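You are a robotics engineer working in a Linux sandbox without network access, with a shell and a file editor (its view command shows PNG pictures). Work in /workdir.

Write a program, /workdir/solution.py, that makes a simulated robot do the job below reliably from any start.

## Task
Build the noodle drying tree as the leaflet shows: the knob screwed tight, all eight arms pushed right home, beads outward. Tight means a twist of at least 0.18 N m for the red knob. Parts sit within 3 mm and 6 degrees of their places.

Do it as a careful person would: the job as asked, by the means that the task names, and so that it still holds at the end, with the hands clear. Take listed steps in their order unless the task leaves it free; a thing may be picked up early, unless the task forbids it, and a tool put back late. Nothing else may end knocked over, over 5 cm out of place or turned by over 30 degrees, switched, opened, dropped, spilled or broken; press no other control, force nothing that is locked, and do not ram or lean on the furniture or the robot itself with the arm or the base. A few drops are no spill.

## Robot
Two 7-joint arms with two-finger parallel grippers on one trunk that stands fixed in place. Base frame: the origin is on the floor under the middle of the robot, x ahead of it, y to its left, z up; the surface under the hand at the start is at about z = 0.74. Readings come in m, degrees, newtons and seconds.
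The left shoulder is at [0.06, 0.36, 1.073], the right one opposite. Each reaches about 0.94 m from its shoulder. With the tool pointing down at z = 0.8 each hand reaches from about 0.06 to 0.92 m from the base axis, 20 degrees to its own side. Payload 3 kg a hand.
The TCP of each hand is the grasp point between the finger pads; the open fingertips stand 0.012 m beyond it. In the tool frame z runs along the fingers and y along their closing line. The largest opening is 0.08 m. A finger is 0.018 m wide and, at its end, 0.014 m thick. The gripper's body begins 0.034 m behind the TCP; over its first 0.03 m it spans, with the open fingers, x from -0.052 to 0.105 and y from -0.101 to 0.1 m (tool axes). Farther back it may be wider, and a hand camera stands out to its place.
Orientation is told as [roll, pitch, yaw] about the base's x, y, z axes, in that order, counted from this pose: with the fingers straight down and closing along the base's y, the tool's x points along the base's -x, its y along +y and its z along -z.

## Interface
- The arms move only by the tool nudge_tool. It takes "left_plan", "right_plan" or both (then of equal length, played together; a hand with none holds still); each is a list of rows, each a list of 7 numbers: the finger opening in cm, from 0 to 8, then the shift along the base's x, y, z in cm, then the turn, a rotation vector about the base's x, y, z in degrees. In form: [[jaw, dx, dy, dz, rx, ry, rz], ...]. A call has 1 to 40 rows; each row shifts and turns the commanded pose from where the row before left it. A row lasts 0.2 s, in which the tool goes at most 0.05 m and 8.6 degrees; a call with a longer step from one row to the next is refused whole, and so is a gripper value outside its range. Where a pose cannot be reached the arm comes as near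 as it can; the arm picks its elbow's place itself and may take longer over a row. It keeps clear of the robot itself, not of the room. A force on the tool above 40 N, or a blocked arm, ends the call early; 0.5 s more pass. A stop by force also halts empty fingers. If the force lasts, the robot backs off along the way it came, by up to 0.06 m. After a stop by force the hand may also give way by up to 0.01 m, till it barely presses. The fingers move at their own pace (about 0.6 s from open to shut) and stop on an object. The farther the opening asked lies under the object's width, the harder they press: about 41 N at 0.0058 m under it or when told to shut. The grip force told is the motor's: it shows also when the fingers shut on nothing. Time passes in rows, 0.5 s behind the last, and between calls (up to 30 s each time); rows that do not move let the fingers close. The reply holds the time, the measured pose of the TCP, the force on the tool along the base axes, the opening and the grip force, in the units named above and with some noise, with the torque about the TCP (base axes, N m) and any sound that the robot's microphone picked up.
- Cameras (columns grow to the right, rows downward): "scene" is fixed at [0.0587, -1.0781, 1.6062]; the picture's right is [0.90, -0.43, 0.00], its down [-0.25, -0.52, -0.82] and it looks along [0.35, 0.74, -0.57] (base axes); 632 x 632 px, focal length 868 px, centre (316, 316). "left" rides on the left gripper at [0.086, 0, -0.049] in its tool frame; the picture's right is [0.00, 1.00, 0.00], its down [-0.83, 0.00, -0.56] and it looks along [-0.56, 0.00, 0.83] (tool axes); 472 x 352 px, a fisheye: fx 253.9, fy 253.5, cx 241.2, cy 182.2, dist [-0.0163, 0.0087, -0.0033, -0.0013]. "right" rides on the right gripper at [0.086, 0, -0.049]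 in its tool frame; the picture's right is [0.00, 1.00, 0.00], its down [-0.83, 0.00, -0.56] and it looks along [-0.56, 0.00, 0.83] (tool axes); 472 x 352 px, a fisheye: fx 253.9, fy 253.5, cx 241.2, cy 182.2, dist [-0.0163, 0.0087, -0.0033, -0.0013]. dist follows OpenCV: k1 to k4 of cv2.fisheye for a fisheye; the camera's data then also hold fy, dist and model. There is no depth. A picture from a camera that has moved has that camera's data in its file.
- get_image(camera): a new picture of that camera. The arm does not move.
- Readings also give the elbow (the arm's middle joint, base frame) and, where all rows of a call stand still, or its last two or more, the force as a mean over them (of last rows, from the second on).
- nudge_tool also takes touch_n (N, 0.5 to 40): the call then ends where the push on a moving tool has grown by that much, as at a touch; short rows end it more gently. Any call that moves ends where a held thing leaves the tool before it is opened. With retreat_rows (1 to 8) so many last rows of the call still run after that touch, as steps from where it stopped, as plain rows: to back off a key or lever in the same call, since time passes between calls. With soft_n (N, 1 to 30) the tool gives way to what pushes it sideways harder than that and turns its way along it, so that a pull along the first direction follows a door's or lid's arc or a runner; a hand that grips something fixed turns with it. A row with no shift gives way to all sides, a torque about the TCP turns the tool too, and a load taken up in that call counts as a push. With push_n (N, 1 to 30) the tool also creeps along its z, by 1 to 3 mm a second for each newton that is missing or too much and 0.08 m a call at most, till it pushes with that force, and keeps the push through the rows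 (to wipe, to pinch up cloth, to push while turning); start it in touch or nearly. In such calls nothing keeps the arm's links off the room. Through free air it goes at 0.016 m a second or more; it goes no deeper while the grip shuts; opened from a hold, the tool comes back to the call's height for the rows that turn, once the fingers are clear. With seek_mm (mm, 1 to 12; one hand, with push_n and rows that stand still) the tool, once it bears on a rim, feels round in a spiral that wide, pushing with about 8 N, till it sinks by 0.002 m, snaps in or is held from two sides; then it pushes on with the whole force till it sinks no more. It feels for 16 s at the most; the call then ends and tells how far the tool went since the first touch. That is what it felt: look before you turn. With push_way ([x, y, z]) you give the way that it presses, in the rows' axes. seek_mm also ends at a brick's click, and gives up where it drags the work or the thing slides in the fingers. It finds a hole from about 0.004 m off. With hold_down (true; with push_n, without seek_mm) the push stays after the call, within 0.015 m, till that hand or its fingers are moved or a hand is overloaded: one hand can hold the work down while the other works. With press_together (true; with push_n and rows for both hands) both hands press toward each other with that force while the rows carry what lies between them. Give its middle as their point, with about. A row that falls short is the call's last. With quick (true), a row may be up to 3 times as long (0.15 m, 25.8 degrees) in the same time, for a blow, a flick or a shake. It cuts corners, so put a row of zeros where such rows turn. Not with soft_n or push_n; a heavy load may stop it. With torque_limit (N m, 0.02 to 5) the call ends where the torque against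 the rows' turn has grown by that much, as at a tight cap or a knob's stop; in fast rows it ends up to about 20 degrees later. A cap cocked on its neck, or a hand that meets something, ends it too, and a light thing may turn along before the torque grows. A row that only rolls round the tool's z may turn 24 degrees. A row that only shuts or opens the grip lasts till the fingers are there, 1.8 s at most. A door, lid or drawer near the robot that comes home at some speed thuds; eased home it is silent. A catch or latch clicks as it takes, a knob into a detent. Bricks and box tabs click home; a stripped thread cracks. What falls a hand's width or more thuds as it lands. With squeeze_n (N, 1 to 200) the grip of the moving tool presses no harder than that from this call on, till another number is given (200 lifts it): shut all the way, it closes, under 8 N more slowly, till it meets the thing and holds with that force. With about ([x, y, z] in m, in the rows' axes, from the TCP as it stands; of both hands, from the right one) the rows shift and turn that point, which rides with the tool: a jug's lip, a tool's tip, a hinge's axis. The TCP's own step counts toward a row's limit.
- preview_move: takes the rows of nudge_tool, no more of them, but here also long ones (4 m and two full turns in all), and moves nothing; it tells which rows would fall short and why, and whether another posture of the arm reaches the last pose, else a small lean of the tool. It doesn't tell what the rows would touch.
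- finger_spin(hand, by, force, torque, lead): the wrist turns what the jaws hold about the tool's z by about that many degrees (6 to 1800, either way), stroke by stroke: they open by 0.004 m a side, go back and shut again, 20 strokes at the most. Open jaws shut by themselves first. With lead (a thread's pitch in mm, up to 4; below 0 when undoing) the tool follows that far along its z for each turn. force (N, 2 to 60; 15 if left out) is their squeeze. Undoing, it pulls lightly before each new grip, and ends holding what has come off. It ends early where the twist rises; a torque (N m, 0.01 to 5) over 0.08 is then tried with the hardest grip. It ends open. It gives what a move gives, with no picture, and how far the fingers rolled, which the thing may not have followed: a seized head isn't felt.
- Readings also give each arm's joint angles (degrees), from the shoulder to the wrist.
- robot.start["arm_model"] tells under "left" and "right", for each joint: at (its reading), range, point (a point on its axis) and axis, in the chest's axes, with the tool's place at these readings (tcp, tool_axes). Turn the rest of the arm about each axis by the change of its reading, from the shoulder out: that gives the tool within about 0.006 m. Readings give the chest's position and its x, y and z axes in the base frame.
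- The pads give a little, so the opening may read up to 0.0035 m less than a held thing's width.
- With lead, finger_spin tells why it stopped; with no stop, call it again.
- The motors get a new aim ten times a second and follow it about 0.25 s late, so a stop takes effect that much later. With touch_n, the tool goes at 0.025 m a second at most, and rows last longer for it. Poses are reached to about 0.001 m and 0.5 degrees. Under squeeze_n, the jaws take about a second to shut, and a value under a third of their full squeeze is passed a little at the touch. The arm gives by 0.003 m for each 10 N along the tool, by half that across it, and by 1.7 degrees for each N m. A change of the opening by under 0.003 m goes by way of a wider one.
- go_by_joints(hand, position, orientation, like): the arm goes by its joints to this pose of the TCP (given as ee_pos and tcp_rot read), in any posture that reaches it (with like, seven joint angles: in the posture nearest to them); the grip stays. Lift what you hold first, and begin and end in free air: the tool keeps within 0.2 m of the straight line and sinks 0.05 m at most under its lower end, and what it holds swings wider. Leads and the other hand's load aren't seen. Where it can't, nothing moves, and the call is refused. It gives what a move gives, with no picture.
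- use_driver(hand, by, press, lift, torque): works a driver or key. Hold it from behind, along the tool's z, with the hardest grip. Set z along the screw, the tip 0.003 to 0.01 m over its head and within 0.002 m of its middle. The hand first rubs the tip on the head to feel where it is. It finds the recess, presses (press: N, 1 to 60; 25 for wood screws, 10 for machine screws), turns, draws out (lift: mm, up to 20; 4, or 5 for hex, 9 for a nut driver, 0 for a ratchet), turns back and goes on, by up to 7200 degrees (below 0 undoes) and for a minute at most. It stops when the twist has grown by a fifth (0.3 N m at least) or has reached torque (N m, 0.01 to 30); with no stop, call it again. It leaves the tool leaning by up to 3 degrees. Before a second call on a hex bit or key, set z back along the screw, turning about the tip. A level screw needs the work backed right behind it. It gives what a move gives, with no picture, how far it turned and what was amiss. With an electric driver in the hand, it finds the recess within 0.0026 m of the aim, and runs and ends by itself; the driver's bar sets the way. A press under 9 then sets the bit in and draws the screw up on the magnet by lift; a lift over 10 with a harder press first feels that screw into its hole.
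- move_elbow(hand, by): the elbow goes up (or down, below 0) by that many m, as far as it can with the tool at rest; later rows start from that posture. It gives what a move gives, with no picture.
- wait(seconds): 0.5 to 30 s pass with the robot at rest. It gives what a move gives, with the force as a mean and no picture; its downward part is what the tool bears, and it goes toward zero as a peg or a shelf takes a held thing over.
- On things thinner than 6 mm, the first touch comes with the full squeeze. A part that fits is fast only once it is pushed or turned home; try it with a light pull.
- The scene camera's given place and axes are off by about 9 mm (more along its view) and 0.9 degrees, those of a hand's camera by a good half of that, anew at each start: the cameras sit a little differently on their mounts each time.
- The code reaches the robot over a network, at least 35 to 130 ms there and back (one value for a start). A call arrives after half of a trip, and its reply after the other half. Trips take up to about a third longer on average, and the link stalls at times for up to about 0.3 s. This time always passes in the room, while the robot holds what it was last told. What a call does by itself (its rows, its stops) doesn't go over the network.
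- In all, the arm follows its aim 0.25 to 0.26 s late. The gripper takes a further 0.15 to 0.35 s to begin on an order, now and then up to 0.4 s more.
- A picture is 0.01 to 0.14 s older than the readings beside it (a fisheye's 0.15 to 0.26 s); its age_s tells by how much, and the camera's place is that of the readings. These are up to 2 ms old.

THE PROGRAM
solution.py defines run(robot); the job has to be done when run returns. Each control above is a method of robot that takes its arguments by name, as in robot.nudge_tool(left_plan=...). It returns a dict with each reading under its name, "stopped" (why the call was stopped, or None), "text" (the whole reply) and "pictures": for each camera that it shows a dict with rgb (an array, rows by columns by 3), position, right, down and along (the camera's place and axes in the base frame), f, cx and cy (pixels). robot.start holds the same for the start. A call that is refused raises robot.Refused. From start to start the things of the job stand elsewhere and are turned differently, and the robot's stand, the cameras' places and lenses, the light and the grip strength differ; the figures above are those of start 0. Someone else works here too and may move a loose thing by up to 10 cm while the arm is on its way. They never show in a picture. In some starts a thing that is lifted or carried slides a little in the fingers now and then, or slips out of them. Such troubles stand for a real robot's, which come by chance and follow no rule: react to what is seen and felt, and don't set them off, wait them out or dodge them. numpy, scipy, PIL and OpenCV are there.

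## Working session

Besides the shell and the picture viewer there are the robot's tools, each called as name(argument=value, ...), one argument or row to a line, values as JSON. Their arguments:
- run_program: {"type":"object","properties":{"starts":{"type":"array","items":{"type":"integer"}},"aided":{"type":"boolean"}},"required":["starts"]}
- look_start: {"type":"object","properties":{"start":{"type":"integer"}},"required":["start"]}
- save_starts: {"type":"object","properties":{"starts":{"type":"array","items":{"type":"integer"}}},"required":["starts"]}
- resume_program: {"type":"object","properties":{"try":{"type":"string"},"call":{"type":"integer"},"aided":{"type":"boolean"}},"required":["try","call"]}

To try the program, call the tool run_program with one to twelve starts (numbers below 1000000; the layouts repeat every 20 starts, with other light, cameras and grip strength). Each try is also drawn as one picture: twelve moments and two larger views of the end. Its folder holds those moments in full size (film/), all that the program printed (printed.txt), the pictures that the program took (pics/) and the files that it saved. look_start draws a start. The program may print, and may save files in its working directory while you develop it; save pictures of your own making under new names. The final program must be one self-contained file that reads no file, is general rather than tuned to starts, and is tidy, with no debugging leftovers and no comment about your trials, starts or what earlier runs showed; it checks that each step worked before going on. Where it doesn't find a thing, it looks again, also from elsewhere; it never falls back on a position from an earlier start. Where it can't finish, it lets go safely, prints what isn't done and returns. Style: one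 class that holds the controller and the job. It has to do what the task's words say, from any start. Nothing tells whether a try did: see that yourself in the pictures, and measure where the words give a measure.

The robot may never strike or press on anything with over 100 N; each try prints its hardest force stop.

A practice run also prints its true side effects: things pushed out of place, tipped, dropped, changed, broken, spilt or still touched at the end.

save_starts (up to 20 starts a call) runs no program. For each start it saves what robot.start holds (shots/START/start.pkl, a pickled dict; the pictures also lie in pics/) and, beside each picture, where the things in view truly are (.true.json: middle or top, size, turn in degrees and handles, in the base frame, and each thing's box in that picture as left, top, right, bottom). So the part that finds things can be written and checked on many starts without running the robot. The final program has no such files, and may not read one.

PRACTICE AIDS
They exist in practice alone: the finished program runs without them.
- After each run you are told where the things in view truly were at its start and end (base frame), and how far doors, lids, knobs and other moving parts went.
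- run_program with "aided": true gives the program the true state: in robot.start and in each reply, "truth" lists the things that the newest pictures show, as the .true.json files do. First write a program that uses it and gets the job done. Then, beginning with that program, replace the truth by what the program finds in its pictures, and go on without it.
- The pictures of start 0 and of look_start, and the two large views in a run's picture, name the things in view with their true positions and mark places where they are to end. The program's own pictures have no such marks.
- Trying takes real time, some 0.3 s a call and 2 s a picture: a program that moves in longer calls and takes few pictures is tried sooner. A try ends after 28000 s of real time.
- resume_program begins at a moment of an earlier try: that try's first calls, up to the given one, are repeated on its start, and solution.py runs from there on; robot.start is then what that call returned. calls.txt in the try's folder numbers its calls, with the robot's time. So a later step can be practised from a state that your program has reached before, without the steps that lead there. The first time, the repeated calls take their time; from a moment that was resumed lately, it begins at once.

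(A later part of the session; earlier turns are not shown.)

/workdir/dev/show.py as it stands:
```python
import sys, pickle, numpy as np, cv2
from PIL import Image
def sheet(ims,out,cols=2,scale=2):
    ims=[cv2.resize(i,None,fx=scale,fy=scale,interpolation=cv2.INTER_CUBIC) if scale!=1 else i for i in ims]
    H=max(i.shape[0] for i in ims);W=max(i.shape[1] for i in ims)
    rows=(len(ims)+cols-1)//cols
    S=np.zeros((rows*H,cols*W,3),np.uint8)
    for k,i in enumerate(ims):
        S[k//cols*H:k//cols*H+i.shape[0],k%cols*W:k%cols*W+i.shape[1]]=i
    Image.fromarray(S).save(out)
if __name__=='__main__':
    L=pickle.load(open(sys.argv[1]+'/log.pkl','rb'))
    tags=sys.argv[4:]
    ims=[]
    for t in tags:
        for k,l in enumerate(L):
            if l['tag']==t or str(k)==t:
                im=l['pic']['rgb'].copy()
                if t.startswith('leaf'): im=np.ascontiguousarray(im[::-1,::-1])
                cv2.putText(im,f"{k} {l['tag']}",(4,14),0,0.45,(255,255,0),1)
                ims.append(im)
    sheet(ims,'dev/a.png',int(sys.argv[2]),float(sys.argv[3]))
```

run_program(
  starts=[0,1,2,3,4,5,6,7,8,9,10,11],
  aided=true,
)

```text
start 0: the program ran to its end; ended at 11 s after 20 calls; force stops 0; side effects: none; picture: runs/014_start0/film.png
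truly, at the start (base frame, m): marble foot middle [0.531, -0.043, 0.767], turned 174.0 degrees; square post middle [0.568, 0.242, 0.752], turned 84.0 degrees; green hub middle [0.52, -0.394, 0.759], turned 91.0 degrees; drying arm middle [0.359, 0.17, 0.763], turned -111.0 degrees; drying arm middle [0.344, 0.133, 0.763], turned -111.0 degrees; drying arm middle [0.331, 0.097, 0.763], turned -111.0 degrees; drying arm middle [0.317, 0.062, 0.763], turned -111.0 degrees; drying arm middle [0.32, -0.229, 0.763], turned -64.0 degrees; drying arm middle [0.338, -0.265, 0.763], turned -64.0 degrees; drying arm middle [0.354, -0.299, 0.763], turned -64.0 degrees; drying arm middle [0.37, -0.331, 0.763], turned -64.0 degrees; red knob middle [0.644, -0.41, 0.757], turned -47.0 degrees; notched rest middle [0.343, 0.114, 0.751], turned -111.0 degrees; notched rest middle [0.351, -0.278, 0.751], turned -64.0 degrees; leaflet middle [0.827, -0.114, 0.873], turned -91.0 degrees
truly, at the end (base frame, m): marble foot middle [0.531, -0.043, 0.767], turned 174.0 degrees; square post middle [0.568, 0.242, 0.752], turned 84.0 degrees; green hub middle [0.52, -0.394, 0.759], turned 91.0 degrees; drying arm middle [0.359, 0.17, 0.763], turned -111.0 degrees; drying arm middle [0.344, 0.133, 0.763], turned -111.0 degrees; drying arm middle [0.331, 0.097, 0.763], turned -111.0 degrees; drying arm middle [0.317, 0.062, 0.763], turned -111.0 degrees; drying arm middle [0.32, -0.229, 0.763], turned -64.0 degrees; drying arm middle [0.338, -0.265, 0.763], turned -64.0 degrees; drying arm middle [0.354, -0.299, 0.763], turned -64.0 degrees; drying arm middle [0.37, -0.331, 0.763], turned -64.0 degrees; red knob middle [0.644, -0.41, 0.757], turned -47.0 degrees; notched rest middle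 [0.351, -0.278, 0.751], turned -64.0 degrees; notched rest middle [0.343, 0.114, 0.751], turned -111.0 degrees
top_z': [0.74, 0.778]}, {'name': 'drying arm', 'centre': [0.359, 0.17, 0.763], 'size': [0.017, 0.017, 0.138], 'yaw': -111.0, 'tilt': 90, 'foot_top_z': [0.753, 0.773]}, {'name': 'drying arm', 'centre': [0.344, 0.133, 0.763], 'size': [0.017, 0.017, 0.138], 'yaw': -111.0, 'tilt': 90, 'foot_top_z': [0.753, 0.773]}, {'name': 'drying arm', 'centre': [0.331, 0.097, 0.763], 'size': [0.017, 0.017, 0.138], 'yaw': -111.0, 'tilt': 90, 'foot_top_z': [0.753, 0.773]}, {'name': 'drying arm', 'centre': [0.317, 0.062, 0.763], 'size': [0.017, 0.017, 0.138], 'yaw': -111.0, 'tilt': 90, 'foot_top_z': [0.753, 0.773]}, {'name': 'drying arm', 'centre': [0.32, -0.229, 0.763], 'size': [0.017, 0.017, 0.138], 'yaw': -64.0, 'tilt': 90, 'foot_top_z': [0.753, 0.773]}, {'name': 'drying arm', 'centre': [0.338, -0.265, 0.763], 'size': [0.017, 0.017, 0.138], 'yaw': -64.0, 'tilt': 90, 'foot_top_z': [0.753, 0.773]}, {'name': 'drying arm', 'centre': [0.354, -0.299, 0.763], 'size': [0.017, 0.017, 0.138], 'yaw': -64.0, 'tilt': 90, 'foot_top_z': [0.753, 0.773]}, {'name': 'drying arm', 'centre': [0.37, -0.331, 0.763], 'size': [0.017, 0.017, 0.138], 'yaw': -64.0, 'tilt': 90, 'foot_top_z': [0.753, 0.773]}, {'name': 'red knob', 'centre': [0.644, -0.41, 0.757], 'size': [0.032, 0.032, 0.034], 'yaw': -47.0, 'tilt': 0, 'foot_top_z': [0.74, 0.774]}, {'name': 'notched rest', 'centre': [0.343, 0.114, 0.751], 'size': [0.16, 0.09, 0.023], 'yaw': -111.0, 'tilt': 0, 'foot_top_z': [0.74, 0.763]}, {'name': 'notched rest', 'centre': [0.351, -0.278, 0.751], 'size': [0.16, 0.09, 0.023], 'yaw': -64.0, 'tilt': 0, 'foot_top_z': [0.74, 0.763]}, {'name': 'leaflet', 'centre': [0.827, -0.114, 0.873], 'size': [0.42, 0.193, 0.265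], 'yaw': -91.0, 'tilt': 0, 'foot_top_z': [0.74, 1.005]}], 'pictures': {}}
2 go l p[0.4989, 0.1609, 1.1091] e[-0.4  0.1 -0.9][0. 0. 0.] F[-0.2, 0.4, 0.3] T[-0.01, 0.0, 0.0] w0.0801 g0.2  
2 go r p[0.5618, -0.2812, 1.1108] e[ 0.  -1.4  0.8][ 0.  -0.1  0. ] F[-0.3, -0.3, -0.5] T[-0.01, 0.0, -0.01] w0.0801 g0.0  
4 go l p[0.6193, 0.2696, 1.1101] e[-0.7 -0.4  0.1][ 0.1  0.1 -0.2] F[-0.35, 0.52, 0.75] T[0.03, -0.02, -0.02] w0.0801 g0.0  
6 go r p[0.6197, -0.2704, 1.1107] e[-0.3 -0.4  0.7][-0.1  0.   0. ] F[0.06, -0.44, 0.51] T[0.01, -0.01, -0.01] w0.0801 g0.0  
9 go l p[0.3597, 0.2701, 1.1093] e[-0.3  0.1 -0.7][ 0.1 -0.  -0.2] F[-1.03, -0.03, -0.21] T[0.02, 0.03, 0.0] w0.0801 g0.1  
11 go r p[0.3616, -0.2711, 1.1107] e[ 1.6 -1.1  0.7][-0.1  0.   0. ] F[-0.7, 0.01, 0.06] T[-0.01, 0.02, 0.01] w0.0801 g0.1

start 1: the program ran to its end; ended at 11 s after 11 calls; force stops 0; side effects: none; picture: runs/014_start1/film.png
truly, at the start (base frame, m): marble foot middle [0.467, -0.067, 0.767], turned 23.0 degrees; square post middle [0.583, 0.251, 0.752], turned 85.0 degrees; green hub middle [0.641, -0.091, 0.759], turned 17.0 degrees; drying arm middle [0.44, 0.203, 0.763], turned -78.0 degrees; drying arm middle [0.447, 0.164, 0.763], turned -78.0 degrees; drying arm middle [0.455, 0.126, 0.763], turned -78.0 degrees; drying arm middle [0.463, 0.089, 0.763], turned -78.0 degrees; drying arm middle [0.473, -0.256, 0.763], turned -55.0 degrees; drying arm middle [0.496, -0.288, 0.763], turned -55.0 degrees; drying arm middle [0.518, -0.319, 0.763], turned -55.0 degrees; drying arm middle [0.539, -0.348, 0.763], turned -55.0 degrees; red knob middle [0.489, -0.471, 0.757], turned -94.0 degrees; notched rest middle [0.511, -0.299, 0.751], turned -55.0 degrees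; notched rest middle [0.457, 0.147, 0.751], turned -78.0 degrees; leaflet middle [0.843, 0.0, 0.873], turned -95.0 degrees
truly, at the end (base frame, m): marble foot middle [0.467, -0.067, 0.767], turned 23.0 degrees; square post middle [0.583, 0.251, 0.752], turned 85.0 degrees; green hub middle [0.641, -0.091, 0.759], turned 17.0 degrees; drying arm middle [0.44, 0.203, 0.763], turned -78.0 degrees; drying arm middle [0.447, 0.164, 0.763], turned -78.0 degrees; drying arm middle [0.455, 0.126, 0.763], turned -78.0 degrees; drying arm middle [0.463, 0.089, 0.763], turned -78.0 degrees; drying arm middle [0.473, -0.256, 0.763], turned -55.0 degrees; drying arm middle [0.496, -0.288, 0.763], turned -55.0 degrees; drying arm middle [0.518, -0.319, 0.763], turned -55.0 degrees; drying arm middle [0.539, -0.348, 0.763], turned -55.0 degrees; red knob middle [0.489, -0.471, 0.757], turned -94.0 degrees; notched rest middle [0.511, -0.299, 0.751], turned -55.0 degrees; notched rest middle [0.457, 0.147, 0.751], turned -78.0 degrees
1 go l p[0.5244, 0.2302, 1.1101] e[0.  0.1 0.1][0. 0. 0.] F[-0.1, 0.1, 0.5] T[-0.03, 0.02, 0.03] w0.0803 g0.0  
2 go r p[0.5986, -0.231, 1.1111] e[0.2 1.2 1.1][0. 0. 0.] F[-0.1, -0.4, 0.4] T[0.02, 0.01, -0.01] w0.0801 g0.1  
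4 go l p[0.6202, 0.2702, 1.1098] e[ 0.2  0.2 -0.2][-0.1  0.  -0.1] F[0.04, 0.07, 0.38] T[-0.01, -0.01, -0.01] w0.0803 g0.0  
5 go r p[0.6196, -0.27, 1.1105] e[-0.4  0.   0.5][-0.3 -0.2  0.1] F[-0.06, -0.44, 0.33] T[0.0, 0.01, -0.01] w0.0801 g0.2  
8 go l p[0.3599, 0.2701, 1.1098] e[-0.1  0.1 -0.2][-0.1  0.  -0.1] F[-0.72, -0.15, 0.12] T[0.0, 0.03, -0.02] w0.0803 g0.1  
10 go r p[0.3606, -0.2701, 1.1097] e[ 0.6 -0.1 -0.3][0.2 0.  0.1] F[-0.91, 0.01, -0.08] T[-0.01, -0.01, 0.01] w0.0801 g0.0

start 2: the program ran to its end; ended at 10 s after 11 calls; force stops 0; side effects: none; picture: runs/014_start2/film.png
truly, at the start (base frame, m): marble foot middle [0.514, 0.073, 0.767], turned -4.0 degrees; square post middle [0.627, 0.388, 0.752], turned 84.0 degrees; green hub middle [0.632, -0.207, 0.759], turned 48.0 degrees; drying arm middle [0.484, 0.392, 0.763], turned -117.0 degrees; drying arm middle [0.466, 0.356, 0.763], turned -117.0 degrees; drying arm middle [0.448, 0.322, 0.763], turned -117.0 degrees; drying arm middle [0.431, 0.289, 0.763], turned -117.0 degrees; drying arm middle [0.425, -0.216, 0.763], turned -108.0 degrees; drying arm middle [0.413, -0.254, 0.763], turned -108.0 degrees; drying arm middle [0.401, -0.29, 0.763], turned -108.0 degrees; drying arm middle [0.39, -0.325, 0.763], turned -108.0 degrees; red knob middle [0.535, -0.339, 0.757], turned -117.0 degrees; notched rest middle [0.463, 0.337, 0.751], turned -117.0 degrees; leaflet middle [0.849, 0.185, 0.873], turned -109.0 degrees; notched rest middle [0.413, -0.273, 0.751], turned -108.0 degrees
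truly, at the end (base frame, m): marble foot middle [0.514, 0.073, 0.767], turned -4.0 degrees; square post middle [0.627, 0.388, 0.752], turned 84.0 degrees; green hub middle [0.632, -0.207, 0.759], turned 48.0 degrees; drying arm middle [0.484, 0.392, 0.763], turned -117.0 degrees; drying arm middle [0.466, 0.356, 0.763], turned -117.0 degrees; drying arm middle [0.448, 0.322, 0.763], turned -117.0 degrees; drying arm middle [0.431, 0.289, 0.763], turned -117.0 degrees; drying arm middle [0.425, -0.216, 0.763], turned -108.0 degrees; drying arm middle [0.413, -0.254, 0.763], turned -108.0 degrees; drying arm middle [0.401, -0.29, 0.763], turned -108.0 degrees; drying arm middle [0.39, -0.325, 0.763], turned -108.0 degrees; red knob middle [0.535, -0.339, 0.757], turned -117.0 degrees; notched rest middle [0.413, -0.273, 0.751], turned -108.0 degrees; notched rest middle [0.463, 0.337, 0.751], turned -117.0 degrees
1 go l p[0.5851, 0.3414, 1.1089] e[ 0.   0.  -1.1][0. 0. 0.] F[1.0, 0.4, -1.1] T[-0.03, 0.01, 0.01] w0.08 g0.1  
2 go r p[0.58, -0.1058, 1.1096] e[ 0.1  0.1 -0.4][0. 0. 0.] F[-0.1, 0.5, -1.9] T[-0.02, 0.01, 0.0] w0.08 g0.1  
3 go l p[0.6201, 0.2703, 1.11] e[0.1 0.3 0. ][-0.   0.   0.2] F[-0.31, -0.4, 0.49] T[0.03, -0.04, 0.03] w0.08 g0.1  
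5 go r p[0.6191, -0.2701, 1.1095] e[-0.9 -0.1 -0.5][-0.  -0.1 -0.2] F[-0.4, -0.69, 0.18] T[0.01, -0.01, -0.02] w0.08 g0.1  
8 go l p[0.3608, 0.2701, 1.109] e[ 0.8  0.1 -1. ][-0.   0.   0.2] F[-0.58, -0.08, -0.11] T[0.03, -0.03, -0.01] w0.08 g0.0  
10 go r p[0.3596, -0.27, 1.109] e[-0.4  0.  -1. ][-0.  -0.1 -0.2] F[-0.71, 0.38, -0.33] T[0.0, 0.02, 0.01] w0.08 g0.0

start 3: the program ran to its end; ended at 11 s after 11 calls; force stops 0; side effects: none; picture: runs/014_start3/film.png
truly, at the start (base frame, m): marble foot middle [0.577, 0.08, 0.767], turned -28.0 degrees; square post middle [0.568, 0.317, 0.752], turned 58.0 degrees; green hub middle [0.35, 0.123, 0.759], turned -81.0 degrees; drying arm middle [0.348, 0.35, 0.763], turned -103.0 degrees; drying arm middle [0.339, 0.311, 0.763], turned -103.0 degrees; drying arm middle [0.33, 0.274, 0.763], turned -103.0 degrees; drying arm middle [0.321, 0.237, 0.763], turned -103.0 degrees; drying arm middle [0.37, -0.13, 0.763], turned -84.0 degrees; drying arm middle [0.374, -0.17, 0.763], turned -84.0 degrees; drying arm middle [0.378, -0.208, 0.763], turned -84.0 degrees; drying arm middle [0.382, -0.244, 0.763], turned -84.0 degrees; red knob middle [0.506, -0.275, 0.757], turned 76.0 degrees; notched rest middle [0.341, 0.292, 0.751], turned -103.0 degrees; leaflet middle [0.862, 0.084, 0.873], turned -90.0 degrees; notched rest middle [0.382, -0.187, 0.751], turned -84.0 degrees
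truly, at the end (base frame, m): marble foot middle [0.577, 0.08, 0.767], turned -28.0 degrees; square post middle [0.568, 0.317, 0.752], turned 58.0 degrees; green hub middle [0.35, 0.123, 0.759], turned -81.0 degrees; drying arm middle [0.348, 0.35, 0.763], turned -103.0 degrees; drying arm middle [0.339, 0.311, 0.763], turned -103.0 degrees; drying arm middle [0.33, 0.274, 0.763], turned -103.0 degrees; drying arm middle [0.321, 0.237, 0.763], turned -103.0 degrees; drying arm middle [0.37, -0.13, 0.763], turned -84.0 degrees; drying arm middle [0.374, -0.17, 0.763], turned -84.0 degrees; drying arm middle [0.378, -0.208, 0.763], turned -84.0 degrees; drying arm middle [0.382, -0.244, 0.763], turned -84.0 degrees; red knob middle [0.506, -0.275, 0.757], turned 76.0 degrees; notched rest middle [0.341, 0.292, 0.751], turned -103.0 degrees; notched rest middle [0.382, -0.187, 0.751], turned -84.0 degrees
1 go l p[0.5585, 0.4015, 1.1103] e[0.1 0.3 0.3][0. 0. 0.] F[0.5, -0.5, -0.7] T[-0.03, 0.03, 0.01] w0.0797 g0.0  
2 go r p[0.6222, -0.1326, 1.1107] e[-0.6  0.   0.7][ 0.  -0.1  0. ] F[0.2, 0.7, -0.7] T[-0.02, -0.02, 0.01] w0.0798 g0.1  
4 go l p[0.6199, 0.2701, 1.1098] e[-0.1  0.1 -0.2][-0.1  0.2 -0.2] F[-0.32, -0.53, -0.06] T[0.0, 0.03, 0.0] w0.0797 g0.2  
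6 go r p[0.6201, -0.27, 1.1101] e[0.1 0.  0.1][-0.   0.   0.1] F[-0.32, -0.78, 0.15] T[0.0, -0.02, -0.01] w0.0798 g0.1  
8 go l p[0.3614, 0.27, 1.1096] e[ 1.4  0.  -0.4][-0.1  0.1 -0.1] F[-0.66, 0.05, -0.21] T[0.02, -0.01, 0.03] w0.0797 g0.0  
11 go r p[0.3599, -0.2711, 1.1093] e[-0.1 -1.1 -0.7][-0.   0.   0.1] F[-0.35, -0.19, -0.33] T[0.01, -0.01, 0.01] w0.0798 g0.0

start 4: the program ran to its end; ended at 12 s after 11 calls; force stops 0; side effects: none; picture: runs/014_start4/film.png
truly, at the start (base frame, m): marble foot middle [0.325, -0.161, 0.767], turned -165.0 degrees; square post middle [0.657, 0.083, 0.752], turned 59.0 degrees; green hub middle [0.542, -0.271, 0.759], turned 109.0 degrees; drying arm middle [0.339, 0.225, 0.763], turned -79.0 degrees; drying arm middle [0.347, 0.186, 0.763], turned -79.0 degrees; drying arm middle [0.354, 0.149, 0.763], turned -79.0 degrees; drying arm middle [0.362, 0.111, 0.763], turned -79.0 degrees; drying arm middle [0.338, -0.342, 0.763], turned -108.0 degrees; drying arm middle [0.326, -0.38, 0.763], turned -108.0 degrees; drying arm middle [0.315, -0.416, 0.763], turned -108.0 degrees; drying arm middle [0.304, -0.451, 0.763], turned -108.0 degrees; red knob middle [0.295, -0.53, 0.757], turned -179.0 degrees; notched rest middle [0.356, 0.169, 0.751], turned -79.0 degrees; leaflet middle [0.772, -0.281, 0.873], turned -99.0 degrees; notched rest middle [0.326, -0.399, 0.751], turned -108.0 degrees
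truly, at the end (base frame, m): marble foot middle [0.325, -0.161, 0.767], turned -165.0 degrees; square post middle [0.657, 0.083, 0.752], turned 59.0 degrees; green hub middle [0.542, -0.271, 0.759], turned 109.0 degrees; drying arm middle [0.339, 0.225, 0.763], turned -79.0 degrees; drying arm middle [0.347, 0.186, 0.763], turned -79.0 degrees; drying arm middle [0.354, 0.149, 0.763], turned -79.0 degrees; drying arm middle [0.362, 0.111, 0.763], turned -79.0 degrees; drying arm middle [0.338, -0.342, 0.763], turned -108.0 degrees; drying arm middle [0.326, -0.38, 0.763], turned -108.0 degrees; drying arm middle [0.315, -0.416, 0.763], turned -108.0 degrees; drying arm middle [0.304, -0.451, 0.763], turned -108.0 degrees; red knob middle [0.295, -0.53, 0.757], turned -179.0 degrees; notched rest middle [0.356, 0.169, 0.751], turned -79.0 degrees; notched rest middle [0.326, -0.399, 0.751], turned -108.0 degrees
1 go l p[0.479, 0.079, 1.1124] e[0.1 2.4 2.4][-0.1 -0.1 -0. ] F[0.9, 0.5, -0.6] T[-0.01, 0.02, 0.02] w0.08 g0.0  
2 go r p[0.5207, -0.3814, 1.11] e[-1.8  0.6  0. ][0. 0. 0.] F[-0.1, 1.4, -0.5] T[-0.01, -0.01, -0.04] w0.0802 g0.1  
5 go l p[0.6202, 0.27, 1.1116] e[0.2 0.  1.6][0.  0.1 0. ] F[0.28, 0.46, 0.73] T[-0.01, 0.01, 0.0] w0.08 g0.2  
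6 go r p[0.6221, -0.2697, 1.1098] e[ 2.1  0.3 -0.2][-0.2 -0.1 -0. ] F[0.05, 0.46, 0.35] T[0.0, -0.01, 0.02] w0.0802 g0.1  
9 go l p[0.3604, 0.2708, 1.1116] e[0.4 0.8 1.6][0. 0. 0.] F[-0.9, 0.0, -0.23] T[-0.03, -0.01, -0.02] w0.08 g0.0  
12 go r p[0.3583, -0.2736, 1.1103] e[-1.7 -3.6  0.3][-0.2 -0.2  0.1] F[-0.94, -0.1, -0.18] T[0.0, -0.02, 0.0] w0.0802 g0.0

start 5: the program ran to its end; ended at 11 s after 11 calls; force stops 0; side effects: none; picture: runs/014_start5/film.png
truly, at the start (base frame, m): marble foot middle [0.384, -0.083, 0.767], turned 102.0 degrees; square post middle [0.508, 0.333, 0.752], turned 65.0 degrees; green hub middle [0.587, -0.235, 0.759], turned 137.0 degrees; drying arm middle [0.343, 0.348, 0.763], turned -105.0 degrees; drying arm middle [0.333, 0.309, 0.763], turned -105.0 degrees; drying arm middle [0.323, 0.272, 0.763], turned -105.0 degrees; drying arm middle [0.314, 0.236, 0.763], turned -105.0 degrees; drying arm middle [0.314, -0.23, 0.763], turned -93.0 degrees; drying arm middle [0.312, -0.27, 0.763], turned -93.0 degrees; drying arm middle [0.31, -0.308, 0.763], turned -93.0 degrees; drying arm middle [0.308, -0.344, 0.763], turned -93.0 degrees; red knob middle [0.533, -0.396, 0.757], turned -149.0 degrees; leaflet middle [0.694, 0.084, 0.873], turned -92.0 degrees; notched rest middle [0.334, 0.29, 0.751], turned -105.0 degrees
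truly, at the end (base frame, m): marble foot middle [0.384, -0.083, 0.767], turned 102.0 degrees; square post middle [0.508, 0.333, 0.752], turned 65.0 degrees; green hub middle [0.587, -0.235, 0.759], turned 137.0 degrees; drying arm middle [0.343, 0.348, 0.763], turned -105.0 degrees; drying arm middle [0.333, 0.309, 0.763], turned -105.0 degrees; drying arm middle [0.323, 0.272, 0.763], turned -105.0 degrees; drying arm middle [0.314, 0.236, 0.763], turned -105.0 degrees; drying arm middle [0.314, -0.23, 0.763], turned -93.0 degrees; drying arm middle [0.312, -0.27, 0.763], turned -93.0 degrees; drying arm middle [0.31, -0.308, 0.763], turned -93.0 degrees; drying arm middle [0.308, -0.344, 0.763], turned -93.0 degrees; red knob middle [0.533, -0.396, 0.757], turned -149.0 degrees; notched rest middle [0.334, 0.29, 0.751], turned -105.0 degrees; notched rest middle [0.317, -0.288, 0.751], turned -93.0 degrees
1 go l p[0.5131, 0.2445, 1.1098] e[-0.1  0.1 -0.2][0. 0. 0.] F[-0.9, -0.1, 0.1] T[0.02, -0.03, -0.01] w0.08 g0.2  
2 go r p[0.6311, -0.1739, 1.1093] e[ 0.  -1.2 -0.7][0. 0. 0.] F[0.4, -0.4, -0.3] T[0.02, 0.04, -0.01] w0.0799 g0.0  
4 go l p[0.6203, 0.2709, 1.1106] e[0.3 0.9 0.6][-0.  -0.3 -0.2] F[-0.16, 0.07, 0.44] T[0.01, -0.02, -0.02] w0.08 g0.1  
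6 go r p[0.6196, -0.2695, 1.1098] e[-0.4  0.5 -0.2][-0.1 -0.1 -0.1] F[-0.37, -0.37, 0.17] T[0.01, -0.04, 0.02] w0.0799 g0.0  
8 go l p[0.3603, 0.2702, 1.11] e[0.3 0.2 0. ][ 0.1 -0.  -0.1] F[-0.56, -0.2, 0.28] T[0.01, -0.05, 0.02] w0.08 g0.1  
10 go r p[0.3596, -0.27, 1.1098] e[-0.4  0.  -0.2][-0.1 -0.1 -0.1] F[-0.81, 0.24, -0.32] T[0.04, -0.04, 0.02] w0.0799 g0.1

start 6: the program ran to its end; ended at 11 s after 11 calls; force stops 0; side effects: none; picture: runs/014_start6/film.png
truly, at the start (base frame, m): marble foot middle [0.74, 0.014, 0.767], turned 51.0 degrees; square post middle [0.81, 0.291, 0.752], turned 58.0 degrees; green hub middle [0.524, -0.003, 0.759], turned 135.0 degrees; drying arm middle [0.637, 0.357, 0.763], turned -108.0 degrees; drying arm middle [0.624, 0.319, 0.763], turned -108.0 degrees; drying arm middle [0.613, 0.283, 0.763], turned -108.0 degrees; drying arm middle [0.601, 0.247, 0.763], turned -108.0 degrees; drying arm middle [0.512, -0.214, 0.763], turned -82.0 degrees; drying arm middle [0.517, -0.254, 0.763], turned -82.0 degrees; drying arm middle [0.523, -0.291, 0.763], turned -82.0 degrees; drying arm middle [0.528, -0.327, 0.763], turned -82.0 degrees; red knob middle [0.6, -0.404, 0.757], turned 51.0 degrees; notched rest middle [0.526, -0.271, 0.751], turned -82.0 degrees; notched rest middle [0.625, 0.3, 0.751], turned -108.0 degrees; leaflet middle [0.998, -0.096, 0.873], turned -88.0 degrees
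truly, at the end (base frame, m): marble foot middle [0.74, 0.014, 0.767], turned 51.0 degrees; square post middle [0.81, 0.291, 0.752], turned 58.0 degrees; green hub middle [0.524, -0.003, 0.759], turned 135.0 degrees; drying arm middle [0.637, 0.357, 0.763], turned -108.0 degrees; drying arm middle [0.624, 0.319, 0.763], turned -108.0 degrees; drying arm middle [0.613, 0.283, 0.763], turned -108.0 degrees; drying arm middle [0.601, 0.247, 0.763], turned -108.0 degrees; drying arm middle [0.512, -0.214, 0.763], turned -82.0 degrees; drying arm middle [0.517, -0.254, 0.763], turned -82.0 degrees; drying arm middle [0.523, -0.291, 0.763], turned -82.0 degrees; drying arm middle [0.528, -0.327, 0.763], turned -82.0 degrees; red knob middle [0.6, -0.404, 0.757], turned 51.0 degrees; notched rest middle [0.526, -0.271, 0.751], turned -82.0 degrees
1 go l p[0.5, 0.2791, 1.1089] e[-1.7 -1.4 -1.1][0. 0. 0.] F[0.2, 0.2, -1.0] T[0.0, 0.04, 0.0] w0.0801 g0.2  
2 go r p[0.6477, -0.2607, 1.1077] e[-0.8 -0.7 -2.3][0. 0. 0.] F[-0.3, 1.1, -1.3] T[0.02, -0.01, -0.02] w0.0799 g0.0  
4 go l p[0.6204, 0.2699, 1.1112] e[ 0.4 -0.1  1.2][ 0.   0.1 -0.1] F[0.08, -0.2, 0.5] T[-0.01, -0.01, -0.02] w0.0801 g0.0  
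6 go r p[0.6196, -0.2696, 1.1095] e[-0.4  0.4 -0.5][ 0.1 -0.3  0.1] F[-0.42, 0.03, 0.3] T[0.0, -0.04, 0.02] w0.0799 g0.0  
8 go l p[0.3579, 0.2698, 1.1122] e[-2.1 -0.2  2.2][ 0.   0.  -0.1] F[-0.62, -0.08, -0.04] T[-0.02, 0.01, 0.03] w0.0801 g0.1  
11 go r p[0.3611, -0.2695, 1.1101] e[1.1 0.5 0.1][ 0.1 -0.2  0.1] F[-0.88, 0.05, -0.13] T[0.0, 0.01, -0.02] w0.0799 g0.1

start 7: the program ran to its end; ended at 11 s after 11 calls; force stops 0; side effects: none; picture: runs/014_start7/film.png
truly, at the start (base frame, m): marble foot middle [0.497, -0.107, 0.767], turned 158.0 degrees; square post middle [0.703, 0.23, 0.752], turned 113.0 degrees; green hub middle [0.683, -0.117, 0.759], turned 47.0 degrees; drying arm middle [0.477, 0.165, 0.763], turned -57.0 degrees; drying arm middle [0.498, 0.132, 0.763], turned -57.0 degrees; drying arm middle [0.519, 0.1, 0.763], turned -57.0 degrees; drying arm middle [0.539, 0.068, 0.763], turned -57.0 degrees; drying arm middle [0.628, -0.302, 0.763], turned -102.0 degrees; drying arm middle [0.619, -0.341, 0.763], turned -102.0 degrees; drying arm middle [0.611, -0.378, 0.763], turned -102.0 degrees; drying arm middle [0.603, -0.414, 0.763], turned -102.0 degrees; red knob middle [0.554, -0.486, 0.757], turned -57.0 degrees; notched rest middle [0.513, 0.12, 0.751], turned -57.0 degrees; notched rest middle [0.621, -0.36, 0.751], turned -102.0 degrees
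truly, at the end (base frame, m): marble foot middle [0.497, -0.107, 0.767], turned 158.0 degrees; square post middle [0.703, 0.23, 0.752], turned 113.0 degrees; green hub middle [0.683, -0.117, 0.759], turned 47.0 degrees; drying arm middle [0.477, 0.165, 0.763], turned -57.0 degrees; drying arm middle [0.498, 0.132, 0.763], turned -57.0 degrees; drying arm middle [0.519, 0.1, 0.763], turned -57.0 degrees; drying arm middle [0.539, 0.068, 0.763], turned -57.0 degrees; drying arm middle [0.628, -0.302, 0.763], turned -102.0 degrees; drying arm middle [0.619, -0.341, 0.763], turned -102.0 degrees; drying arm middle [0.611, -0.378, 0.763], turned -102.0 degrees; drying arm middle [0.603, -0.414, 0.763], turned -102.0 degrees; red knob middle [0.554, -0.486, 0.757], turned -57.0 degrees; notched rest middle [0.513, 0.12, 0.751], turned -57.0 degrees
1 go l p[0.5582, 0.1997, 1.1089] e[ 1.4 -0.8 -1.1][ 0.  -0.1  0. ] F[-0.1, 0.1, -0.6] T[0.03, 0.03, -0.01] w0.0802 g0.0  
2 go r p[0.4785, -0.2669, 1.1101] e[ 0.1 -0.1  0.1][ 0.  -0.1  0. ] F[-0.2, 0.5, -1.0] T[0.04, 0.04, 0.02] w0.0801 g0.0  
4 go l p[0.6211, 0.2691, 1.1112] e[ 1.1 -0.9  1.2][-0.1 -0.2  0.2] F[-0.03, 0.29, 0.17] T[0.01, 0.03, 0.01] w0.0802 g0.0  
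6 go r p[0.6208, -0.2688, 1.1089] e[ 0.8  1.2 -1.1][ 0.  -0.3  0.1] F[0.01, -0.12, 0.33] T[0.0, 0.02, 0.01] w0.0801 g0.0  
8 go l p[0.3625, 0.2691, 1.1071] e[ 2.5 -0.9 -2.9][ 0.  -0.2  0.2] F[-0.79, 0.24, -0.35] T[-0.05, -0.01, -0.01] w0.0802 g0.1  
10 go r p[0.3607, -0.2693, 1.1095] e[ 0.7  0.7 -0.5][-0.1  0.   0. ] F[-0.83, -0.17, -0.14] T[-0.02, -0.04, -0.02] w0.0801 g0.0

start 8: the program ran to its end; ended at 11 s after 11 calls; force stops 0; side effects: none; picture: runs/014_start8/film.png
truly, at the start (base frame, m): marble foot middle [0.415, -0.014, 0.767], turned 40.0 degrees; square post middle [0.491, 0.309, 0.752], turned 89.0 degrees; green hub middle [0.676, -0.325, 0.759], turned 40.0 degrees; drying arm middle [0.378, 0.291, 0.763], turned -114.0 degrees; drying arm middle [0.361, 0.254, 0.763], turned -114.0 degrees; drying arm middle [0.346, 0.22, 0.763], turned -114.0 degrees; drying arm middle [0.331, 0.185, 0.763], turned -114.0 degrees; drying arm middle [0.414, -0.199, 0.763], turned -56.0 degrees; drying arm middle [0.436, -0.232, 0.763], turned -56.0 degrees; drying arm middle [0.458, -0.264, 0.763], turned -56.0 degrees; drying arm middle [0.478, -0.294, 0.763], turned -56.0 degrees; red knob middle [0.337, -0.446, 0.757], turned -139.0 degrees; notched rest middle [0.36, 0.235, 0.751], turned -114.0 degrees; leaflet middle [0.721, 0.103, 0.873], turned -92.0 degrees; notched rest middle [0.451, -0.244, 0.751], turned -56.0 degrees; mixing basin middle [0.835, 0.48, 0.783], turned -90.0 degrees
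truly, at the end (base frame, m): marble foot middle [0.415, -0.014, 0.767], turned 40.0 degrees; square post middle [0.491, 0.309, 0.752], turned 89.0 degrees; green hub middle [0.676, -0.325, 0.759], turned 40.0 degrees; drying arm middle [0.378, 0.291, 0.763], turned -114.0 degrees; drying arm middle [0.361, 0.254, 0.763], turned -114.0 degrees; drying arm middle [0.346, 0.22, 0.763], turned -114.0 degrees; drying arm middle [0.331, 0.185, 0.763], turned -114.0 degrees; drying arm middle [0.414, -0.199, 0.763], turned -56.0 degrees; drying arm middle [0.436, -0.232, 0.763], turned -56.0 degrees; drying arm middle [0.458, -0.264, 0.763], turned -56.0 degrees; drying arm middle [0.478, -0.294, 0.763], turned -56.0 degrees; red knob middle [0.337, -0.446, 0.757], turned -139.0 degrees; notched rest middle [0.36, 0.235, 0.751], turned -114.0 degrees; notched rest middle [0.451, -0.244, 0.751], turned -56.0 degrees
1 go l p[0.5427, 0.3396, 1.1117] e[0.1 0.3 1.7][ 0.  -0.1  0. ] F[0.6, 0.6, 0.2] T[-0.06, 0.03, 0.02] w0.0797 g0.0  
2 go r p[0.631, -0.2575, 1.1094] e[ 0.  -1.2 -0.6][0. 0. 0.] F[-0.5, -0.1, 0.1] T[-0.01, 0.03, 0.0] w0.0796 g0.1  
4 go l p[0.6193, 0.271, 1.109] e[-0.7  1.  -1. ][-0.2  0.1  0.1] F[-0.12, -0.31, 0.41] T[-0.01, -0.02, 0.02] w0.0797 g0.0  
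6 go r p[0.6206, -0.2701, 1.1096] e[ 0.6 -0.1 -0.4][ 0.1 -0.1 -0.1] F[-0.34, -0.45, 0.47] T[-0.03, -0.01, 0.04] w0.0796 g0.0  
8 go l p[0.3563, 0.2739, 1.1118] e[-3.7  3.9  1.8][-0.2  0.1  0.2] F[-0.73, 0.01, -0.39] T[0.01, -0.03, -0.02] w0.0797 g0.1  
11 go r p[0.3602, -0.2704, 1.1066] e[ 0.2 -0.4 -3.4][ 0.1 -0.1 -0.1] F[-0.78, 0.16, -0.28] T[-0.03, -0.03, 0.01] w0.0796 g0.1

start 9: the program ran to its end; ended at 11 s after 11 calls; force stops 0; side effects: none; picture: runs/014_start9/film.png
truly, at the start (base frame, m): marble foot middle [0.58, 0.023, 0.767], turned 120.0 degrees; square post middle [0.648, 0.275, 0.752], turned 77.0 degrees; green hub middle [0.603, -0.257, 0.759], turned 60.0 degrees; drying arm middle [0.418, 0.335, 0.763], turned -82.0 degrees; drying arm middle [0.424, 0.296, 0.763], turned -82.0 degrees; drying arm middle [0.43, 0.258, 0.763], turned -82.0 degrees; drying arm middle [0.435, 0.22, 0.763], turned -82.0 degrees; drying arm middle [0.368, -0.157, 0.763], turned -71.0 degrees; drying arm middle [0.381, -0.194, 0.763], turned -71.0 degrees; drying arm middle [0.394, -0.23, 0.763], turned -71.0 degrees; drying arm middle [0.406, -0.264, 0.763], turned -71.0 degrees; red knob middle [0.579, -0.431, 0.757], turned 50.0 degrees; leaflet middle [0.821, -0.027, 0.873], turned -93.0 degrees; notched rest middle [0.433, 0.279, 0.751], turned -82.0 degrees; notched rest middle [0.393, -0.209, 0.751], turned -71.0 degrees
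truly, at the end (base frame, m): marble foot middle [0.58, 0.023, 0.767], turned 120.0 degrees; square post middle [0.648, 0.275, 0.752], turned 77.0 degrees; green hub middle [0.603, -0.257, 0.759], turned 60.0 degrees; drying arm middle [0.418, 0.335, 0.763], turned -82.0 degrees; drying arm middle [0.424, 0.296, 0.763], turned -82.0 degrees; drying arm middle [0.43, 0.258, 0.763], turned -82.0 degrees; drying arm middle [0.435, 0.22, 0.763], turned -82.0 degrees; drying arm middle [0.368, -0.157, 0.763], turned -71.0 degrees; drying arm middle [0.381, -0.194, 0.763], turned -71.0 degrees; drying arm middle [0.394, -0.23, 0.763], turned -71.0 degrees; drying arm middle [0.406, -0.264, 0.763], turned -71.0 degrees; red knob middle [0.579, -0.431, 0.757], turned 50.0 degrees; notched rest middle [0.393, -0.209, 0.751], turned -71.0 degrees; notched rest middle [0.433, 0.279, 0.751], turned -82.0 degrees
1 go l p[0.5258, 0.3886, 1.1093] e[ 0.3  1.  -0.7][0. 0. 0.] F[0.8, 0.7, -0.2] T[0.03, 0.0, 0.01] w0.0802 g0.0  
2 go r p[0.6195, -0.1957, 1.1096] e[ 0.9 -0.2 -0.4][0. 0. 0.] F[-0.4, 0.6, -0.9] T[0.03, 0.03, 0.03] w0.0802 g0.0  
4 go l p[0.6203, 0.268, 1.1117] e[ 0.3 -2.   1.7][ 0.1 -0.2 -0.1] F[-0.09, -0.52, 0.41] T[-0.01, 0.02, -0.04] w0.0802 g0.0  
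6 go r p[0.6202, -0.27, 1.11] e[0.2 0.  0. ][-0.1 -0.2 -0.2] F[-0.13, -0.39, 0.25] T[-0.01, 0.02, 0.02] w0.0802 g0.1  
8 go l p[0.3627, 0.269, 1.1118] e[ 2.7 -1.   1.8][ 0.1 -0.2 -0.2] F[-0.47, -0.06, -0.08] T[0.0, 0.05, 0.0] w0.0802 g0.1  
11 go r p[0.3594, -0.2707, 1.1084] e[-0.6 -0.7 -1.6][-0.1 -0.2 -0.2] F[-0.72, -0.19, 0.01] T[-0.01, 0.01, 0.0] w0.0802 g0.0

start 10: the program ran to its end; ended at 12 s after 11 calls; force stops 0; side effects: none; picture: runs/014_start10/film.png
truly, at the start (base frame, m): marble foot middle [0.755, -0.096, 0.767], turned -84.0 degrees; square post middle [0.817, 0.129, 0.752], turned 100.0 degrees; green hub middle [0.847, -0.302, 0.759], turned 76.0 degrees; drying arm middle [0.657, 0.311, 0.763], turned -91.0 degrees; drying arm middle [0.656, 0.271, 0.763], turned -91.0 degrees; drying arm middle [0.656, 0.233, 0.763], turned -91.0 degrees; drying arm middle [0.655, 0.195, 0.763], turned -91.0 degrees; drying arm middle [0.683, -0.298, 0.763], turned -81.0 degrees; drying arm middle [0.689, -0.337, 0.763], turned -81.0 degrees; drying arm middle [0.695, -0.375, 0.763], turned -81.0 degrees; drying arm middle [0.701, -0.411, 0.763], turned -81.0 degrees; red knob middle [0.682, -0.497, 0.757], turned -74.0 degrees; notched rest middle [0.662, 0.253, 0.751], turned -91.0 degrees; notched rest middle [0.698, -0.354, 0.751], turned -81.0 degrees
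truly, at the end (base frame, m): marble foot middle [0.755, -0.096, 0.767], turned -84.0 degrees; square post middle [0.817, 0.129, 0.752], turned 100.0 degrees; green hub middle [0.847, -0.302, 0.759], turned 76.0 degrees; drying arm middle [0.657, 0.311, 0.763], turned -91.0 degrees; drying arm middle [0.656, 0.271, 0.763], turned -91.0 degrees; drying arm middle [0.656, 0.233, 0.763], turned -91.0 degrees; drying arm middle [0.655, 0.195, 0.763], turned -91.0 degrees; drying arm middle [0.683, -0.298, 0.763], turned -81.0 degrees; drying arm middle [0.689, -0.337, 0.763], turned -81.0 degrees; drying arm middle [0.695, -0.375, 0.763], turned -81.0 degrees; drying arm middle [0.701, -0.411, 0.763], turned -81.0 degrees; red knob middle [0.682, -0.497, 0.757], turned -74.0 degrees
1 go l p[0.4594, 0.2396, 1.1094] e[-0.2 -0.1 -0.6][0. 0. 0.] F[-0.3, 0.0, -0.2] T[0.02, -0.03, 0.02] w0.0799 g0.0  
2 go r p[0.4608, -0.2457, 1.1105] e[-1.9 -0.2  0.5][ 0.  -0.1  0. ] F[0.5, 0.0, 0.4] T[0.04, 0.02, 0.01] w0.0799 g0.0  
4 go l p[0.6206, 0.2711, 1.1118] e[0.6 1.1 1.8][ 0.2 -0.1  0.2] F[0.0, 0.37, 0.77] T[0.0, -0.05, 0.01] w0.0799 g0.0  
6 go r p[0.62, -0.2683, 1.1082] e[ 0.   1.7 -1.8][0.1 0.2 0.2] F[0.34, 0.0, 0.45] T[0.0, 0.02, -0.02] w0.0799 g0.0  
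9 go l p[0.3602, 0.272, 1.1054] e[ 0.2  2.  -4.6][ 0.2 -0.1  0.2] F[-0.64, -0.1, 0.01] T[0.02, 0.0, 0.0] w0.0799 g0.1  
11 go r p[0.3608, -0.2704, 1.1112] e[ 0.8 -0.4  1.2][0.1 0.1 0.2] F[-0.64, 0.03, -0.26] T[0.0, -0.03, 0.0] w0.0799 g0.2

start 11: the program ran to its end; ended at 11 s after 11 calls; force stops 0; side effects: none; picture: runs/014_start11/film.png
truly, at the start (base frame, m): marble foot middle [0.582, -0.014, 0.767], turned 51.0 degrees; square post middle [0.688, 0.29, 0.752], turned 99.0 degrees; green hub middle [0.673, -0.22, 0.759], turned -96.0 degrees; drying arm middle [0.474, 0.315, 0.763], turned -51.0 degrees; drying arm middle [0.499, 0.285, 0.763], turned -51.0 degrees; drying arm middle [0.523, 0.255, 0.763], turned -51.0 degrees; drying arm middle [0.548, 0.226, 0.763], turned -51.0 degrees; drying arm middle [0.462, -0.265, 0.763], turned -71.0 degrees; drying arm middle [0.475, -0.303, 0.763], turned -71.0 degrees; drying arm middle [0.487, -0.339, 0.763], turned -71.0 degrees; drying arm middle [0.499, -0.373, 0.763], turned -71.0 degrees; red knob middle [0.8, -0.42, 0.757], turned -67.0 degrees; notched rest middle [0.515, 0.274, 0.751], turned -51.0 degrees; notched rest middle [0.486, -0.318, 0.751], turned -71.0 degrees; leaflet middle [0.895, -0.093, 0.873], turned -86.0 degrees
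truly, at the end (base frame, m): marble foot middle [0.582, -0.014, 0.767], turned 51.0 degrees; square post middle [0.688, 0.29, 0.752], turned 99.0 degrees; green hub middle [0.673, -0.22, 0.759], turned -96.0 degrees; drying arm middle [0.474, 0.315, 0.763], turned -51.0 degrees; drying arm middle [0.499, 0.285, 0.763], turned -51.0 degrees; drying arm middle [0.523, 0.255, 0.763], turned -51.0 degrees; drying arm middle [0.548, 0.226, 0.763], turned -51.0 degrees; drying arm middle [0.462, -0.265, 0.763], turned -71.0 degrees; drying arm middle [0.475, -0.303, 0.763], turned -71.0 degrees; drying arm middle [0.487, -0.339, 0.763], turned -71.0 degrees; drying arm middle [0.499, -0.373, 0.763], turned -71.0 degrees; red knob middle [0.8, -0.42, 0.757], turned -67.0 degrees; notched rest middle [0.486, -0.318, 0.751], turned -71.0 degrees; notched rest middle [0.515, 0.274, 0.751], turned -51.0 degrees
1 go l p[0.5135, 0.3173, 1.1094] e[-0.9  0.3 -0.6][0. 0. 0.] F[0.4, 1.1, -0.2] T[0.02, 0.03, 0.01] w0.0799 g0.1  
2 go r p[0.5051, -0.1359, 1.1099] e[ 0.1  1.1 -0.1][ 0.  -0.1  0. ] F[0.1, -0.4, -0.5] T[-0.04, 0.01, -0.01] w0.0802 g0.2  
4 go l p[0.6187, 0.2705, 1.109] e[-1.3  0.5 -1. ][ 0.  -0.2  0.1] F[-0.01, 0.02, 0.46] T[-0.05, -0.03, -0.03] w0.0799 g0.0  
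6 go r p[0.6186, -0.2679, 1.1099] e[-1.4  2.1 -0.1][0.2 0.  0.1] F[-0.12, -0.48, 0.5] T[0.01, 0.0, 0.02] w0.0802 g0.0  
8 go l p[0.359, 0.2686, 1.11] e[-1.  -1.4  0. ][-0.1 -0.2  0.1] F[-0.55, -0.27, 0.29] T[-0.01, -0.01, 0.01] w0.0799 g0.0  
10 go r p[0.3611, -0.2699, 1.1106] e[1.1 0.1 0.6][0.2 0.  0.1] F[-0.66, 0.15, -0.23] T[-0.02, -0.02, 0.03] w0.0802 g0.1
```

```bash
cd /workdir && head -9 runs/014_start0/printed.txt | sed "s/'truth'.*//" | cut -c1-700; python3 - <<'EOF'
import pickle,sys
sys.path.insert(0,'dev')
from show import sheet
ims=[]
for s in (5,7,10):
    L=pickle.load(open(f'runs/014_start{s}/log.pkl','rb'))
    ims+=[l['pic']['rgb'] for l in L[:4]]
sheet(ims,'dev/a.png',4,1)
EOF
```

```text
[0.05, -0.16, 0.963] 0.82 {'stopped': None, 'right hand would fall short': 'row 17, 18, 19, 20, 21, 22, 23, 24, 25, 26, 27, 28, 29, 30, 31, 32, 33, 34, 35, 36, 37, 38 (row 17: joint 2, 4 at its end (1 is at the shoulder); short by 0.012 m and 0.0 degrees; no clear posture reaches the last pose from here; it does with the tool turned by [0.0, -15.0, 0.0] degrees about the base axes)', 
[0.05, 0, 0.963] 0.18 {'stopped': None, 'every row is in reach': '', 
[0.05, 0, 0.963] 0.18 {'stopped': None, 'every row is in reach': '', 
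[0.05, -0.16, 0.963] 0.45 {'stopped': None, 'right hand would fall short': 'row 26, 27, 28, 29, 30, 31, 32, 33, 34, 35, 36, 37, 38 (row 26: joint 2, 4 at its end (1 is at the shoulder); short by 0.007 m and 0.0 degrees; no clear posture reaches the last pose from here; it does with the tool turned by [-15.0, 0.0, 0.0] degrees about the base axes)', 
[0.05, -0.1, 0.78] 0.61 {'stopped': None, 'every row is in reach': '', 
[0.05, -0.3, 0.78] 0.55 {'stopped': None, 'right hand would fall short': "row 19, 20, 21, 22, 23, 24, 25, 26, 27, 28, 29, 30, 31, 32, 33, 34, 35, 36, 37, 38 (row 19: the arm would meet the robot's body; short by 0.011 m and 0.0 degrees; no clear posture reaches the last pose from here)", 
[0.05, -0.36, 0.963] 0.41 {'stopped': None, 'right hand would fall short': "row 14, 15, 16, 17, 18, 19, 20, 21, 22, 23, 24, 25, 26, 27, 28, 29, 30, 31, 32, 33, 34, 35, 36, 37, 38 (row 14: the arm would meet the robot's body; short by 0.007 m and 0.0 degrees; no clear posture reaches the last pose from here)", 
[0.05, -0.25, 1.1] 0.39 {'stopped': None, 'right hand would fall short': "row 35, 36, 37, 38 (row 35: the arm would meet the robot's body; short by 0.009 m and 0.0 degrees; no clear posture reaches the last pose from here; it does with the tool turned by [-30.0, 0.0, 0.0] degrees about the base axes)", 
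[0.05, 0, 1.1] 0.98 {'stopped': None, 'right hand would fall short': 'row 4, 5, 6, 7, 8, 9, 10, 11, 12, 13, 14, 15, 16, 17, 18, 19, 20, 21, 22, 23, 24, 25, 26, 27, 28, 29, 30, 31, 32, 33, 34, 35, 36, 37, 38 (row 4: the arm would meet the other arm; short by 0.012 m and 0.0 degrees; another posture of the arm reaches the last pose)', 
```

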